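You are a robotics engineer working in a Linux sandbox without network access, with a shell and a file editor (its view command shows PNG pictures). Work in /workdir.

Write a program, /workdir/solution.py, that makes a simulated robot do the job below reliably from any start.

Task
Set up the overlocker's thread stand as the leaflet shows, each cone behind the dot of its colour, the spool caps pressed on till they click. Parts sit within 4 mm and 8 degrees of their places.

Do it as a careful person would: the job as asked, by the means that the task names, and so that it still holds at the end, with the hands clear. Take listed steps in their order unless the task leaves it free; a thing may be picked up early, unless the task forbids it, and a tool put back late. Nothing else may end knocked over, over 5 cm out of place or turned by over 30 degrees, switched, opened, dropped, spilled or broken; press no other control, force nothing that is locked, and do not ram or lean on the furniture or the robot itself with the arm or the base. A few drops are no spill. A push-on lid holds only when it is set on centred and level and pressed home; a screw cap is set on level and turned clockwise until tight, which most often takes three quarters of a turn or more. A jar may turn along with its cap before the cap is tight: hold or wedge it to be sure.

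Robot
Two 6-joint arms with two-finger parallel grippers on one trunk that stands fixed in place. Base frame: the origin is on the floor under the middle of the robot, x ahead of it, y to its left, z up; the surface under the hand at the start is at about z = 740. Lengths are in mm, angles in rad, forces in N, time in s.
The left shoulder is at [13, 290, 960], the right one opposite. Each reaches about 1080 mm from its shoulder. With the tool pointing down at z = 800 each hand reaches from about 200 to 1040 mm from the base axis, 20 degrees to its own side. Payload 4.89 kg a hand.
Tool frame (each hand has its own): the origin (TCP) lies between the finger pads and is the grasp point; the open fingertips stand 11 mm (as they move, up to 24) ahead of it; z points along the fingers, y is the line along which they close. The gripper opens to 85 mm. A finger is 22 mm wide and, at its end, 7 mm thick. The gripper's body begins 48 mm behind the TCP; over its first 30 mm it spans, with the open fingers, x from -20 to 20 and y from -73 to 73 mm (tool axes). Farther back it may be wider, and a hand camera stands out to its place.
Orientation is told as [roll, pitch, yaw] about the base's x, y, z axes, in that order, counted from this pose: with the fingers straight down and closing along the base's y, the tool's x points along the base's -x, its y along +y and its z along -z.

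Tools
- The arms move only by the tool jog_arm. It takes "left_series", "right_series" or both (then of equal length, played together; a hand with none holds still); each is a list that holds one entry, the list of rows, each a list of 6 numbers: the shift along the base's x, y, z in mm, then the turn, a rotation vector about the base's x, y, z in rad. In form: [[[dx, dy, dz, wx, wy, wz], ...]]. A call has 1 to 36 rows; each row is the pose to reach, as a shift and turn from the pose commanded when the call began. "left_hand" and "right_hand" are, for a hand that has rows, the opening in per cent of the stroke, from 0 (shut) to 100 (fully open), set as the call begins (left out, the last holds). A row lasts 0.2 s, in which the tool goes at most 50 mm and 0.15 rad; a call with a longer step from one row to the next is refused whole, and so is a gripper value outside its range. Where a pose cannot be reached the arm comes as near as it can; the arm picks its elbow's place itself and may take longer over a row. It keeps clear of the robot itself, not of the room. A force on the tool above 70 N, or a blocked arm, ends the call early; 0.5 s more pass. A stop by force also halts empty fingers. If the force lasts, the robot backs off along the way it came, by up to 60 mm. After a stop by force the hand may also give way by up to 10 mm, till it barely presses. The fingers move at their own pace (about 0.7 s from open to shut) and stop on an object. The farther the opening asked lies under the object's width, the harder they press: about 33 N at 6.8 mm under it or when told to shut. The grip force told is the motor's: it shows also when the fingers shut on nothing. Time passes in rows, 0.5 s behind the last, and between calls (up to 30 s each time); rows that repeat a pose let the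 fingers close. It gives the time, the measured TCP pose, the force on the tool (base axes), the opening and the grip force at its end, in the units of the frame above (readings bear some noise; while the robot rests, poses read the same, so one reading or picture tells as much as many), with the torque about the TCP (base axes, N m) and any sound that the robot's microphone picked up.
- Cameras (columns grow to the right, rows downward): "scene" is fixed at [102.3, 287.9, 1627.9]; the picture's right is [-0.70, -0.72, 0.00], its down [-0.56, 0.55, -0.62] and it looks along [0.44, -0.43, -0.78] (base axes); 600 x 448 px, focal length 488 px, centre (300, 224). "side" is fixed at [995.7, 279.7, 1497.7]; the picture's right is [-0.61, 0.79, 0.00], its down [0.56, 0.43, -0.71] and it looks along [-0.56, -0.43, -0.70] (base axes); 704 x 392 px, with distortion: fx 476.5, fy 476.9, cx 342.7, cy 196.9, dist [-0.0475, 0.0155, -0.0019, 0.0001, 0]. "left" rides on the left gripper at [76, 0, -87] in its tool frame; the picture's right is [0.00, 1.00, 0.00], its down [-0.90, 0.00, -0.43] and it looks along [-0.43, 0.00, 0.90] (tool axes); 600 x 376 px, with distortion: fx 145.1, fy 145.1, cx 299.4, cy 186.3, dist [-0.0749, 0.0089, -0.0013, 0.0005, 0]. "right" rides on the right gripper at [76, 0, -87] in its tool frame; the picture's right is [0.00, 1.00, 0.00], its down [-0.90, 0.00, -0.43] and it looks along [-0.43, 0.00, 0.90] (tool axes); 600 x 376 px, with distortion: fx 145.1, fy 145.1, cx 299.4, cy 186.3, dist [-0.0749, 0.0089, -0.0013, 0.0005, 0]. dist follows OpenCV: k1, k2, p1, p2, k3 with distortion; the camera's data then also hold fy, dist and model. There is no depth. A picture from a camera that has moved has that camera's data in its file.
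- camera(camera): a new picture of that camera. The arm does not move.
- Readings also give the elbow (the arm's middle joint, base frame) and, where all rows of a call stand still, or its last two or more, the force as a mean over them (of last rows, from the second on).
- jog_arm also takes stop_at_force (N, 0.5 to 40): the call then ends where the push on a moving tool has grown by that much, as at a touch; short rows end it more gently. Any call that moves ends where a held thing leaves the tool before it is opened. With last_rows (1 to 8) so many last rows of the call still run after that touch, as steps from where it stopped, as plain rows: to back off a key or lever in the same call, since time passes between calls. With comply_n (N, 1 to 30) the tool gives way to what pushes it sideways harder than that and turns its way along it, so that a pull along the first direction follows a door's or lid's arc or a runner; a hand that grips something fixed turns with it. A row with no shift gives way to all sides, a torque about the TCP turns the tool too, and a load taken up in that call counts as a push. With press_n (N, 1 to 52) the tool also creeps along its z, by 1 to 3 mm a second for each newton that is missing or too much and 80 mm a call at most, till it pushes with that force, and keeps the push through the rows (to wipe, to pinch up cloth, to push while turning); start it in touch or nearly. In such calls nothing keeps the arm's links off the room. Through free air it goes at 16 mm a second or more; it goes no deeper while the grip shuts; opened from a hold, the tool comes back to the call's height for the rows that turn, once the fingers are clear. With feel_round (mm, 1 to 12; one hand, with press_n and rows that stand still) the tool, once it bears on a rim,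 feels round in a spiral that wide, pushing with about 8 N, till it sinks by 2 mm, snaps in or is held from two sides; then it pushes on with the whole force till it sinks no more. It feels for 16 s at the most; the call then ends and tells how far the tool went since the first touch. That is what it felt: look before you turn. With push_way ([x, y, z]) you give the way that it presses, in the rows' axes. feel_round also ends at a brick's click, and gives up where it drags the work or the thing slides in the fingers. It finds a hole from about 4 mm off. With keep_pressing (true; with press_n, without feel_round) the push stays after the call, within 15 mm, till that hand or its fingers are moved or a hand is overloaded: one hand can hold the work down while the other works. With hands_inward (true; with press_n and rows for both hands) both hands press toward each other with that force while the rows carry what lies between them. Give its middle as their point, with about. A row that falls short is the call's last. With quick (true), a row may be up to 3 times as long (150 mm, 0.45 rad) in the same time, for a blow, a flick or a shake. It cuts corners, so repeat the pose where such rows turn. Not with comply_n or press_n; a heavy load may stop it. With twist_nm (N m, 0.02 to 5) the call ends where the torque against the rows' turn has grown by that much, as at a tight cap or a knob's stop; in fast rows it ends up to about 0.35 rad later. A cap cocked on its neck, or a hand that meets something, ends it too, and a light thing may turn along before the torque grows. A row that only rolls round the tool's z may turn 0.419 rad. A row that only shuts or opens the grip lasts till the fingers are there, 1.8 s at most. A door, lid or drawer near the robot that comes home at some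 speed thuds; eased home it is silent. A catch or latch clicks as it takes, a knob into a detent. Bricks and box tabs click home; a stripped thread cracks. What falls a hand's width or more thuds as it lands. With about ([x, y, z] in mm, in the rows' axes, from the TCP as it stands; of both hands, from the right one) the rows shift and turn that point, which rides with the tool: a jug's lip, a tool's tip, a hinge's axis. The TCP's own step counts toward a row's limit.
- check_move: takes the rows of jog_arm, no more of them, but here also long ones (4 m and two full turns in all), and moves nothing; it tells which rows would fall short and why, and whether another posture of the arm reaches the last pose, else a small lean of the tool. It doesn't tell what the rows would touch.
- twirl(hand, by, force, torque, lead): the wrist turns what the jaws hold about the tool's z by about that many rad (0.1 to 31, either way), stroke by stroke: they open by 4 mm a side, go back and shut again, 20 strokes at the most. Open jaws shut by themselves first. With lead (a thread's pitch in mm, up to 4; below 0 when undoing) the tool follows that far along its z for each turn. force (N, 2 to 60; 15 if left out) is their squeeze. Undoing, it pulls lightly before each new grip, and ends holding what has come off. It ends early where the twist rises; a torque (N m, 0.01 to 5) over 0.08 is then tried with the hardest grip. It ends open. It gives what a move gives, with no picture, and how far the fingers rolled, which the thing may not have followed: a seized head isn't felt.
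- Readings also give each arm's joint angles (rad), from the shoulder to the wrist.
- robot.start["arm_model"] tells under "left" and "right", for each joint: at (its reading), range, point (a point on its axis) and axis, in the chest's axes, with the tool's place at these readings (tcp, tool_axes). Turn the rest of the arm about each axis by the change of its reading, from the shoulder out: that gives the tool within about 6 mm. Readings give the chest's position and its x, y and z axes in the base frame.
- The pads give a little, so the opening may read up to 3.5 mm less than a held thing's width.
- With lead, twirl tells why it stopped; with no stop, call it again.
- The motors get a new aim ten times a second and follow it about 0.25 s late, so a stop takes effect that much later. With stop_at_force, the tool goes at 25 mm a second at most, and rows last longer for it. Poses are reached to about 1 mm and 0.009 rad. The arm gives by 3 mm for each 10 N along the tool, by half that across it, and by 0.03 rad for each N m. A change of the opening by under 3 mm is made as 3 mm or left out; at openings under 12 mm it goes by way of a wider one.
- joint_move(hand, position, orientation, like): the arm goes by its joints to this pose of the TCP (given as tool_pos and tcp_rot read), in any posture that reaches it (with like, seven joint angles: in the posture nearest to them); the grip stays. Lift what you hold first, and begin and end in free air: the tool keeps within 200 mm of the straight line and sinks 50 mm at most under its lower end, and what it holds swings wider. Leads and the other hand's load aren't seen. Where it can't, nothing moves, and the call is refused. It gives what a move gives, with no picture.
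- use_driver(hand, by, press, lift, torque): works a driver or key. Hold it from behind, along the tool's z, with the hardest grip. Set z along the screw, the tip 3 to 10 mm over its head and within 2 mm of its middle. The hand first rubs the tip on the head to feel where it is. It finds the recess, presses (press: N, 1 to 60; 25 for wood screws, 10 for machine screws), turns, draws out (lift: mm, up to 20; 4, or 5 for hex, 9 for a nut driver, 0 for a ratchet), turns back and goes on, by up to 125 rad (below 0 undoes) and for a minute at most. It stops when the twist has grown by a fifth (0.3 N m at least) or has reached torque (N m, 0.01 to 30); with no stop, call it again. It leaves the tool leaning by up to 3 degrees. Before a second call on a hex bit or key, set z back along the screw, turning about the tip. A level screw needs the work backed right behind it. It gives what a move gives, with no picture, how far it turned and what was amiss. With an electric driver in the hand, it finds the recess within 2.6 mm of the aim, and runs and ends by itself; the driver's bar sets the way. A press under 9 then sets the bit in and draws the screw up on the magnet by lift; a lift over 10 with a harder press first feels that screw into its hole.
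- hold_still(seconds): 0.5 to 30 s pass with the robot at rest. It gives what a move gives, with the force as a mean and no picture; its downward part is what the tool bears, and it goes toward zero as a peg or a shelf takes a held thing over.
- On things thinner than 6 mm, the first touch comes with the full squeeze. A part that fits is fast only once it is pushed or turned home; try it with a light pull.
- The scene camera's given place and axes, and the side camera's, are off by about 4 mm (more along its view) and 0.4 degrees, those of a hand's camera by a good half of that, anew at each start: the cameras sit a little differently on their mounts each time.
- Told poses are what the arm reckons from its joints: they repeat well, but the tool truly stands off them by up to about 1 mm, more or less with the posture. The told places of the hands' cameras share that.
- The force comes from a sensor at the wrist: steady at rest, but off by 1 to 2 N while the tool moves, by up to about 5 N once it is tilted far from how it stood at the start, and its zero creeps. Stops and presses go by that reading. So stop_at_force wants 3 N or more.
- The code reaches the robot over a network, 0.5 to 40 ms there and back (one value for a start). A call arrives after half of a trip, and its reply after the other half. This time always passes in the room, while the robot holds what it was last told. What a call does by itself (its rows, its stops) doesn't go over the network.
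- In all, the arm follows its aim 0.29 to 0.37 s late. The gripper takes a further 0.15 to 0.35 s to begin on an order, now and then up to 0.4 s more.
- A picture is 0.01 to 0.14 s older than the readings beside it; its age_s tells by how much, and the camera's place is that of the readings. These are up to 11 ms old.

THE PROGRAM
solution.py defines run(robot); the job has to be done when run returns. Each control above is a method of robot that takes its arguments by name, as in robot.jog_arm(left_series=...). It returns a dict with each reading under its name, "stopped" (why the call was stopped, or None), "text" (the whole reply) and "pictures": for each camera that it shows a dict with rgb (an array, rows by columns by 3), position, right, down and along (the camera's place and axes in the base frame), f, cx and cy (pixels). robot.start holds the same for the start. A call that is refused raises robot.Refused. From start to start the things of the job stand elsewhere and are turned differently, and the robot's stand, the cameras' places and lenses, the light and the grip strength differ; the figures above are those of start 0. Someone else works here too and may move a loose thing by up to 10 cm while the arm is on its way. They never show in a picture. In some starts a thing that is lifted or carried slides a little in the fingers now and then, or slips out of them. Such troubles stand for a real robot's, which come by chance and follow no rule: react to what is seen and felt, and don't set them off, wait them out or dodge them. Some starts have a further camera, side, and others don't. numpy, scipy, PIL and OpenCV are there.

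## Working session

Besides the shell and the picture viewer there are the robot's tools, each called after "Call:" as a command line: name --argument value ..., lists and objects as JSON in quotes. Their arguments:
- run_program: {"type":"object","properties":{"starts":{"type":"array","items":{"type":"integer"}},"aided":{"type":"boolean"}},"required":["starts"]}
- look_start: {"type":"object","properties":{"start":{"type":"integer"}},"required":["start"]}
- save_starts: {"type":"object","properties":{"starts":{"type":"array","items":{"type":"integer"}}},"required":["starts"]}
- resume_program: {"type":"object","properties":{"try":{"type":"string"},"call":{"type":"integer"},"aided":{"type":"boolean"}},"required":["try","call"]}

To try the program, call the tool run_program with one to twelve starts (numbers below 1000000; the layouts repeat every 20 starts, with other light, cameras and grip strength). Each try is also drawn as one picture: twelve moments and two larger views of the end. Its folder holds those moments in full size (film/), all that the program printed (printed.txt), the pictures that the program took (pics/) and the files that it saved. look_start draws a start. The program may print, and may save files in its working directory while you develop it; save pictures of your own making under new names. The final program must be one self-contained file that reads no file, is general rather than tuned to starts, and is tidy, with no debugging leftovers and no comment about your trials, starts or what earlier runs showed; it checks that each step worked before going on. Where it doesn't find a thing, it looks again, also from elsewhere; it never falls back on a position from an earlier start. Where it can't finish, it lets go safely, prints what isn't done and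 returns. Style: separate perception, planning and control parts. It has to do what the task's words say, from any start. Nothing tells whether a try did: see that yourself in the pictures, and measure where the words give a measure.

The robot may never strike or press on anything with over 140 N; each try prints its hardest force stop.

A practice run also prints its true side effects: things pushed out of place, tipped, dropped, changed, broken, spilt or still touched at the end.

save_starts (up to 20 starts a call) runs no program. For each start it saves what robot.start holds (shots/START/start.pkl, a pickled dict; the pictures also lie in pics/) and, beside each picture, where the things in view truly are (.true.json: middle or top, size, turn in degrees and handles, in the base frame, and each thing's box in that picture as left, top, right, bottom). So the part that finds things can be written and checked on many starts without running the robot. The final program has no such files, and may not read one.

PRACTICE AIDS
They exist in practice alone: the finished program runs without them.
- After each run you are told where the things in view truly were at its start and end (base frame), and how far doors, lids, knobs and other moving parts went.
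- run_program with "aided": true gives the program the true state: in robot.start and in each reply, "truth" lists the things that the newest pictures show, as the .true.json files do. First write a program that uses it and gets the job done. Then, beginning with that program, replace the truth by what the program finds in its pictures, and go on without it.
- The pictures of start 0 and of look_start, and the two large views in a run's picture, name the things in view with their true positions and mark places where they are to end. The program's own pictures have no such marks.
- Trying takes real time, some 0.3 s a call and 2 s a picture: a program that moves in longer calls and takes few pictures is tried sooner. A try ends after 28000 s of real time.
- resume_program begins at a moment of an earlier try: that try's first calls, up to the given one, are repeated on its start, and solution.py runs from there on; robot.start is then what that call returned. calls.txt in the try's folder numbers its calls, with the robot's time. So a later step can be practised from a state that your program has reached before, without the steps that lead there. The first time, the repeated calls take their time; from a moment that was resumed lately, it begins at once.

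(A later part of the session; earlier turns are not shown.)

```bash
        self.use(arm)
        across = -arm.side * np.pi / 2
        for _ in range(3):
            top = self.scene.base.pose.apply(BASE_HEIGHT * Z)
            views = [self.look_at(top, distance, yaw, tilt) for distance, yaw, tilt in (
                (270, -across, 0), (240, 0, 0.5), (240, across, 0.5), (190, across, 0))]
            base, mount = calibrate(self.scene.base, views)
            if base.score > 0.65:
                self.scene.base, arm.mount = base, mount
                return views
            self.relocate_base()
        raise Mishap(f"the {arm.name} camera could not be calibrated")

    def relocate_base(self):
        for ahead in (0, -80, 60):
            view = self.look_at(self.scene.base.pose.p + ahead * X, 300, 0)
            if self.scene.find_moved_base([view]):
                return
        raise Mishap("the base was not found again")

    def get_to_know_table(self):
        scene = self.scene = Scene(self.look_for_base())
        self.use(self.left)
        views = {arm: self.survey(arm) for arm in (self.right, self.left)}
        scene.take_stock(views[self.right] + views[self.left])
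        for arm in (self.right, self.left):
            base_views = self.calibrate_camera(arm)
            for view in views[arm]:
                view.camera = view.told * arm.mount
        dots = read_dots(scene.base, base_views)
        scene.base.shape, scene.level = base_shape(dots), scene.base.pose.p[2]
        scene.rack, scene.loose = None, []
        scene.take_stock(views[self.right] + views[self.left])
        self.steps = steps_for(scene.base, dots)

    def open_seats(self, shape):
        """The seats that a part of that shape could have fallen into."""
        def alike(other):
            return other is shape or (other in CONES.values() and shape in CONES.values())
        return [self.scene.base.pose * step.seat for step in self.steps
                if alike(step.shape) and not step.done and (not step.needs or step.needs.done)]

    def hunt(self, shape, near):
        """Looks for a part that is not where it should be: first near the point, then all over."""
        scene = self.scene
        x, y, z = scene.home
        near = np.array([np.clip(near[0], x - 200, x + 110), near[1], z])
        self.use(self.arm_for(near))
        views = [self.look_at(near + shift, 230, yaw, opening=85) for shift, yaw in (
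            ((0, 60 * self.arm.side, 0), 0), ((30, -70 * self.arm.side, 0), 0), ((-70, 0, 0), 0))]
        if not scene.follow_base(views):
            scene.find_moved_base(views)
        part = scene.find_stray(shape, views, near[:2], (170, 220), self.open_seats(shape))
        if part is None or part.score < SURE:
            for arm in (self.arm, self.left if self.arm is self.right else self.right):
                middle = (x - 20, y + 310 * arm.side)
                other = scene.find_stray(shape, self.survey(arm), middle, (300, 370), self.open_seats(shape))
                part = max(filter(None, (part, other)), key=lambda thing: thing.score, default=None)
                if part and part.score > SURE:
                    break
        if part is None:
            raise Mishap(f"no {shape.name} was found")
        scene.loose.append(part)
        return part

    # ---- Picking ----

    def choose(self, step):
        """The part for the step: one that has fallen, else the farthest from the base."""
        def merit(part):
            return part.distance(self.scene.base) + 1000 * (part.pose.axis[2] < 0.8 or self.is_seated(part, step))
        parts = [thing for thing in self.scene.loose if thing.shape is step.shape]
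        return max(parts, key=merit) if parts else self.hunt(step.shape, self.scene.base.pose.p)

    def is_seated(self, part, step):
        seat = self.scene.base.pose * step.seat
        turned = 0 if part.shape is not GUIDE else abs(wrap(part.pose.yaw - seat.yaw))
        return (np.linalg.norm(part.pose.p - seat.p) < 3.5
                and max(turned, angle_between(part.pose.axis, Z)) < 0.1)

    def measure(self, part, views, slack):
        """Updates the part's pose from the views, unless the newest shows that it has gone."""
        others = self.scene.things(but=part)
        seen = refine(part, views[-1:], (slack, slack, 0.7, 0.02, 0.02, 0.05), others)
        if seen.score < 0.25 or seen.distance(part) > 2 * slack:
            return False
        settled = self.scene.settle(seen, views, others, self.open_seats(part.shape))
        part.pose, part.score = settled.pose, settled.score
        return part.score > PLAUSIBLE

    def close_in(self, part):
        """Looks at the part from straight above, hunting for it if it is no longer there."""
        for _ in range(3):
            if self.arm is None or abs(part.centre[1] - self.scene.base.pose.p[1]) > 60:
                self.use(self.arm_for(part.centre))
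            opening = part.shape.handling.width + part.shape.handling.spare
            view = self.look_at(part.centre, 150 + part.shape.height / 2, opening=opening)
            if self.measure(part, [view], 4):
                return part, view
            self.scene.loose.remove(part)
            part = self.hunt(part.shape, part.centre)
        raise Mishap(f"the {part.shape.name} is not where it was seen")

    def pick(self, part, plan, view):
        arm, grip = self.arm, plan.grip
        tips = (part.pose * plan.pick).apply(fingertip_depth(grip.opening) * Z)
        reach = part.skin()[:, 2].max() if part.shape is not GUIDE else part.centre[2] + 10
        hover = max(40, reach - tips[2] + 20)
        self.travel((part.pose * plan.pick).shifted(hover * Z), grip.opening)
        views = [view, arm.look()]
        if not self.measure(part, views, 1.5):
            raise Mishap(f"the {part.shape.name} has moved")
        target = part.pose * plan.pick
        arm.aim(target.shifted(hover * Z), tolerance=0.7)
        if arm.lower(arm.pose.p[2] - target.p[2], TOUCH):
            if arm.pose.p[2] > target.p[2] + 4:
                raise Mishap(f"the fingers met something over the {part.shape.name}")
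            arm.rise(2)
        if not self.measure(part, [*views, arm.look()], 1.5):
            raise Mishap(f"the {part.shape.name} has moved")
        before = arm.pose.inverse() * part.pose
        if not -3.5 < arm.shut() - grip.width < 2:
            raise Mishap(f"the jaws shut to {arm.gap:.0f} mm on the {part.shape.name}")
        self.scene.loose.remove(part)
        arm.load, arm.width = Thing(part.shape, squared(before, plan.pick.inverse())), arm.gap
        arm.rise(self.way_out(part), step=12)

    def way_out(self, part):
        """How far straight up the part must go to be free of whatever it stands in or on."""
        terrain = Terrain(self.scene, self.scene.things(), self.scene.level)
        return max(0, terrain.depth(part.skin(), 2)) + 15

    # ---- Placing ----

    def hover_over(self, step, plan):
        """Carries the load over its seat and measures both; gives the part's pose when seated."""
        arm, scene = self.arm, self.scene
        for _ in range(4):
            seated = scene.base.pose * step.seat * plan.place * plan.grip.pose.inverse()
            seated = seated * Pose(R=(plan.pick * plan.grip.pose.inverse()).R.T)
            self.travel((seated * arm.load.pose.inverse()).shifted((step.entry + HOVER + 8) * Z))
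            view, before = arm.look(), scene.base.pose
            pads = arm.pose.apply(12 * Z)
            arm.load.pose = arm.pose.inverse() * measure_load(view, arm.held(), scene.things(), pads).pose
            if scene.follow_base([view], arm.held()):
                return scene.base.pose * before.inverse() * seated
            self.relocate_base()
        raise Mishap("the base does not stay put")

    def insert(self, step, plan):
        """Lowers the load into its seat, feeling round for it if need be."""
        arm = self.arm
        for taps in TAPS:
            seated = self.hover_over(step, plan)
            tool = seated * arm.load.pose.inverse()
            along = unit(tool.R[:, 1] * [1, 1, 0])
            for a, b in taps:
                offset = a * np.cross(along, Z) + b * along
                arm.aim(tool.shifted(offset + (step.entry + 8) * Z), arm.load.pose.p)
                if self.slide_home(step, seated.p[2]):
                    return
                arm.rise(seated.p[2] + step.entry + 8 - arm.held().pose.p[2])
        raise Mishap(f"the {step.shape.name} does not go into its seat")

    def slide_home(self, step, level):
        arm = self.arm

        def short():
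            return arm.held().pose.p[2] - level

        arm.lower(short() + 10, TOUCH)
        if 4 < short() < step.entry - 6 and step.shape is not CAP:
            arm.lower(short() + 4, 2 * TOUCH, step=3)
        if short() > min(step.entry / 2 + 1, 12):
            return False
        if step.shape is CAP:
            for force in (25, 35):
                if not arm.snapped:
                    arm.lower(16, force, step=1)
            return arm.snapped
        return True

    def let_go(self, opening, top):
        """Opens the jaws and lifts them over that height."""
        arm = self.arm
        arm.open(opening)
        arm.rise(max(20, top + 45 - arm.pose.p[2]))

    def set_down(self, hold, spot, opening):
        arm = self.arm
        self.travel((spot * hold).shifted(25 * Z))
        arm.lower(35, TOUCH / 2, step=3)
        part = arm.held()
        self.scene.loose.append(part)
        self.let_go(opening, part.skin()[:, 2].max())

    def check_seated(self, step):
        """Whether the part shows in its seat, from where the hand is or from another side."""
        scene = self.scene
        for yaw in (None, 0):
            seat = scene.base.pose * step.seat
            view = self.arm.look() if yaw is None else self.look_at(seat.p + 60 * Z, 200, yaw)
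            part = refine(Thing(step.shape, seat), [view], (1, 1, 1.5, 0.01, 0.01, 0.02), scene.things())
            if part.score > PLAUSIBLE and self.is_seated(part, step):
                return True
        return False

    # ---- The steps ----

    def attempt(self, step):
        """Takes a part to its seat, or at least into a better pose."""
        part, view = self.close_in(self.choose(step))
        if self.is_seated(part, step) and step.shape is not CAP:
            self.scene.loose.remove(part)
            return True
        arm, scene = self.arm, self.scene
        planner = Planner(scene, arm.workspace, arm.reaches)
        part.pose = facing_down(part, scene.base.pose)
        plan = planner.plan(part, scene.base.pose * step.seat, step.entry + HOVER + 15)
        if plan is None:
            raise Mishap(f"no grip suits the {part.shape.name}")
        self.pick(part, plan, view)
        if plan.spot:
            self.set_down(plan.place, plan.spot, plan.grip.opening)
            return False
        arm.snapped = False
        try:
            self.insert(step, plan)
        except Dropped:
            if not (arm.snapped and step.shape is CAP):
                raise
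        except Mishap:
            self.put_aside(planner, plan)
            raise
        seat = scene.base.pose * step.seat
        self.let_go(plan.grip.opening, seat.p[2] + max(step.shape.height, step.entry))
        if self.check_seated(step):
            return True
        self.hunt(step.shape, seat.p)
        return False

    def put_aside(self, planner, plan):
        arm, scene = self.arm, self.scene
        shape = arm.load.shape
        arm.rise(self.way_out(arm.held()))
        terrain = Terrain(scene, scene.things(), scene.level)
        for angle in (*shape.handling.rests[:1], 0) if not shape.handling.rights else (0,):
            landing = planner.landing(shape, plan.grip, angle, arm.pose.p, terrain)
            if landing:
                self.set_down(*landing, plan.grip.opening)
                return

    def free_hand(self):
        """Lowers what the hand still holds till it touches, lets go and lifts the hand."""
        arm = self.arm
        if arm is None:
            return
        if arm.load:
            arm.lower(170, TOUCH)
        arm.open(min(85, arm.gap + 22) if arm.gap > 5 else 45)
        arm.rise(max(10, self.scene.level + 150 - arm.pose.p[2]))

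    def carry_out(self, step):
        lost_at = None
        for _ in range(ATTEMPTS):
            try:
                if lost_at is not None:
                    point, lost_at = lost_at, None
                    self.hunt(step.shape, point)
                if self.attempt(step):
                    step.done = True
                    self.scene.fitted.append((step.shape, step.seat))
                    return
            except Mishap as mishap:
                print(f"{step}: {mishap}")
                if isinstance(mishap, Dropped):
                    lost_at = self.arm.pose.p
                with contextlib.suppress(Mishap):
                    self.free_hand()

    def run(self):
        try:
            self.get_to_know_table()
        except Mishap as mishap:
            print(f"Not done: the whole stand, because {mishap}")
            return
        for step in self.steps:
            if step.needs is None or step.needs.done:
                self.carry_out(step)
        with contextlib.suppress(Mishap):
            self.park()
        for step in self.steps:
            if not step.done:
                print(f"Not done: {step}")


def facing_down(part, base):
    """The part's pose, a round one spun so that its x points downward or, upright, as the base's."""
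    if not part.shape.round:
        return part.pose
    axis = part.pose.axis
    wish = base.R[:, 0] if abs(axis[2]) > 0.995 else -Z
    x = unit(wish - (wish @ axis) * axis)
    return Pose(part.pose.p, np.c_[x, np.cross(axis, x), axis])


def squared(measured, planned):
    """A part's pose in the tool frame once the pads have centred and aligned it."""
    pads = 12 * Z
    error = measured * planned.inverse()
    pitch = turn(Pose().turn_to(error) * Y)
    return Pose((error.apply(pads) - pitch @ pads) * [1, 0, 1], pitch) * planned


def run(robot):
    Job(robot).run()
E
sed -i 's/^import functools/import contextlib\nimport functools/; s/^import itertools/import itertools\nimport re/' a_geometry.py
cat > ../dev/hook.py <<'E'


# ---- dev hook ----
import pickle, time, traceback, collections
_OUT=open('log.txt','w'); _PICS=[]; _S=dict(job=None,truth=[],clock=0,taps=0); _ERR=[]
def _log(*a): print('%.1f'%_S['clock'],*a,file=_OUT,flush=True)
np.set_printoptions(precision=1,suppress=True,linewidth=220)
def _fmt(x):
    if isinstance(x,Thing): return '%s@%s ax%s s%.2f'%(x.shape.name,x.centre,np.round(x.pose.axis*100).astype(int),x.score)+_vs(x)
    if isinstance(x,Pose): return 'P%s z%s y%s'%(x.p,np.round(x.axis*100).astype(int),np.round(x.R[:,1]*100).astype(int))
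    if isinstance(x,Plan): return 'Plan lean %.2f above %s spot %s'%(x.grip.lean,x.grip.from_above,x.spot and _fmt(x.spot))
    if isinstance(x,(list,tuple)): return '['+', '.join(map(_fmt,x))+']'
    if isinstance(x,(View,Planner,Terrain)): return type(x).__name__
    if isinstance(x,(Shape,Arm)): return x.name
    if isinstance(x,float): return '%.2f'%x
    return str(x)
def _vs(x):
    n=x.shape.name; n={'base':'thread stand base','mast':'square mast'}.get(n,'overlocker cone' if n.endswith(' cone') else n)
    c=x.pose.apply([-19,0,10]) if x.shape is GUIDE else x.centre
    T=[t for t in _S['truth'] if t['name']==n]
    if not T: return ''
    t=min(T,key=lambda t:np.linalg.norm(c-t['centre'])); return ' (err %s tilt %s)'%(c-t['centre'],t['tilt'])
def _trace(cls,name,args=True):
    f=getattr(cls,name) if cls else globals()[name]
    def g(*a,**k):
        t0=time.process_time()
        try: r=f(*a,**k)
        except Mishap as e: _log('  !',name,e); raise
        _log(name,_fmt(a[1:] if cls else a[:2]) if args else '','->',_fmt(r),'cpu%.1f'%(time.process_time()-t0)); return r
    if cls: setattr(cls,name,g)
    else: globals()[name]=g
for n in ('measure','hunt','check_seated','slide_home','look_for_base','relocate_base','set_down','pick','attempt'): _trace(Job,n)
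_trace(Planner,'plan',False); _trace(Scene,'find_stray',False); _trace(None,'measure_load'); _trace(None,'calibrate'); _trace(None,'read_dots',False)
def _after(cls,name,fn):
    f=getattr(cls,name)
    def g(s,*a,**k):
        r=f(s,*a,**k); fn(s,r,*a); return r
    setattr(cls,name,g)
_after(Scene,'take_stock',lambda s,r,v:[_log('  stock',_fmt(t)) for t in s.things()[1:]])
_after(Scene,'follow_base',lambda s,r,*a:_log('follow_base',r,_fmt(s.base)))
def _sh(s,r,step,level):
    if not r: _S['taps']+=1; _ERR.append(step.shape.name)
    if s.arm.load: _log('  short %.1f'%(s.arm.held().pose.p[2]-level),_fmt(s.arm.held()))
_after(Job,'slide_home',_sh)
class _Robot:
    def __init__(s,r): s.r=r; s.start=r.start; s.Refused=r.Refused; s.n=0
    def __getattr__(s,name):
        def call(**k):
            if name=='jog_arm': k=_fault(s,k)
            r=getattr(s.r,name)(**k); s.n+=1
            _S['clock']=r.get('clock',_S['clock']); _S['truth']=r.get('truth',[]) or _S['truth']
            h='left' if 'left_series' in k else 'right'
            extra=[l for l in r['text'].split('\n') if not l.startswith(('clock','left_','right_','chest')) and 'joints allow' not in l]
            if name=='jog_arm': _log('   jog',h[0],len(k[h+'_series'][0]),r[h+'_tool_pos'],r[h+'_tcp_rot'],'F',r[h+'_wrist_force'],'gap',r[h+'_finger_gap'],extra or '')
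            elif name=='check_move' and 'every' not in r['text']: _log('   check',r['text'][:230])
            elif name=='camera':
                a=getattr(_S['job'],k['camera']); p=dict(r['pictures'][k['camera']]); p['rgb']=cv2.imencode('.png',np.asarray(p['rgb']))[1]
                _PICS.append(dict(pic=p,h=a.name,pose=(a.pose.p,a.pose.R),gap=a.gap,mount=(a.mount.p,a.mount.R),truth=r.get('truth'),clock=_S['clock'],tag=str(len(_PICS)),
                    things=[(t.shape.name,t.pose.p,t.pose.R) for t in (_S['job'].scene.things() if _S['job'].scene else [])+([a.held()] if a.load else [])]))
                _log('   pic',len(_PICS)-1)
            return r
        return call
def _fault(s,k): return k
def run(robot):
    t0=time.process_time(); r=_Robot(robot); _S['job']=job=Job(r)
    try: job.run()
    except Exception: traceback.print_exc(); _log(traceback.format_exc())
    finally:
        pickle.dump(_PICS,open('data.pkl','wb'))
        print('done %d/18 clock %.0f cpu %.0f calls %d pics %d taps %s'%(sum(s.done for s in job.steps),_S['clock'],time.process_time()-t0,r.n,len(_PICS),dict(collections.Counter(_ERR))))
E
cat > ../build.sh <<'E'
#!/bin/bash
# build.sh [dev|fault]  -> solution.py
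cd /workdir; cat src/[a-f]_*.py > solution.py
[ -n "$1" ] && cat dev/hook.py >> solution.py
[ "$1" = fault ] && cat dev/fault.py >> solution.py
python -c "import ast;ast.parse(open('solution.py').read())" && wc -l solution.py
E
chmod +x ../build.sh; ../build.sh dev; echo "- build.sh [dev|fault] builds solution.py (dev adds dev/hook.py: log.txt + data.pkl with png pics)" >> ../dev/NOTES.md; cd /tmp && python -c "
import sys; sys.path.insert(0,'/workdir'); import solution as s; print(len(s.hand_skin(40)))
import pickle; st=pickle.load(open('/workdir/shots/0/start.pkl','rb')); print(st.keys())"; grep -h "heard" /workdir/runs/00[3-7]*/*.txt | cut -c1-300 | head -3
```

```text
1684 solution.py
2912
dict_keys(['stopped', 'text', 'clock', 'left_tool_pos', 'left_tcp_rot', 'left_wrist_force', 'left_wrist_torque', 'left_finger_gap', 'left_grasp_force', 'left_joint angles', 'left_elbow', 'right_tool_pos', 'right_tcp_rot', 'right_wrist_force', 'right_wrist_torque', 'right_finger_gap', 'right_grasp_force', 'right_joint angles', 'right_elbow', 'chest position', 'chest axes', 'pictures', 'arm_model'])
13 310.5 r by[  0   0 -15   0   0   0] [538.5, -236.1, 870.2] [-0.004, -0.002, 1.569] F [-0.7, -0.4, 4.3] T [0.05, 0.1, 0.03] gap 20.4 32.9 ['heard: snap', 'stopped in row 15 (right hand): FORCE']
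29 328.7 r by[  0   0 -15   0   0   0] [538.4, -171.3, 869.9] [-0.005, -0.005, 1.569] F [-1.3, -1.5, 30.5] T [0.08, 0.11, 0.04] gap 20.4 32.8 ['heard: snap']
61 368.9 r by[  0   0 -15   0   0   0] [538.5, -41.3, 869.7] [-0.012, 0.0, 1.571] F [-1.2, -1.2, 30.0] T [0.01, 0.03, 0.03] gap 20.4 32.7 ['heard: snap']
```

```bash
cd /workdir; wc -l src/*.py dev/hook.py; cat build.sh
```

```text
  358 src/a_geometry.py
  313 src/b_view.py
  157 src/c_scene.py
  242 src/d_plan.py
  122 src/e_control.py
  422 src/f_job.py
   70 dev/hook.py
 1684 total
#!/bin/bash
# build.sh [dev|fault]  -> solution.py
cd /workdir; cat src/[a-f]_*.py > solution.py
[ -n "$1" ] && cat dev/hook.py >> solution.py
[ "$1" = fault ] && cat dev/fault.py >> solution.py
python -c "import ast;ast.parse(open('solution.py').read())" && wc -l solution.py
```

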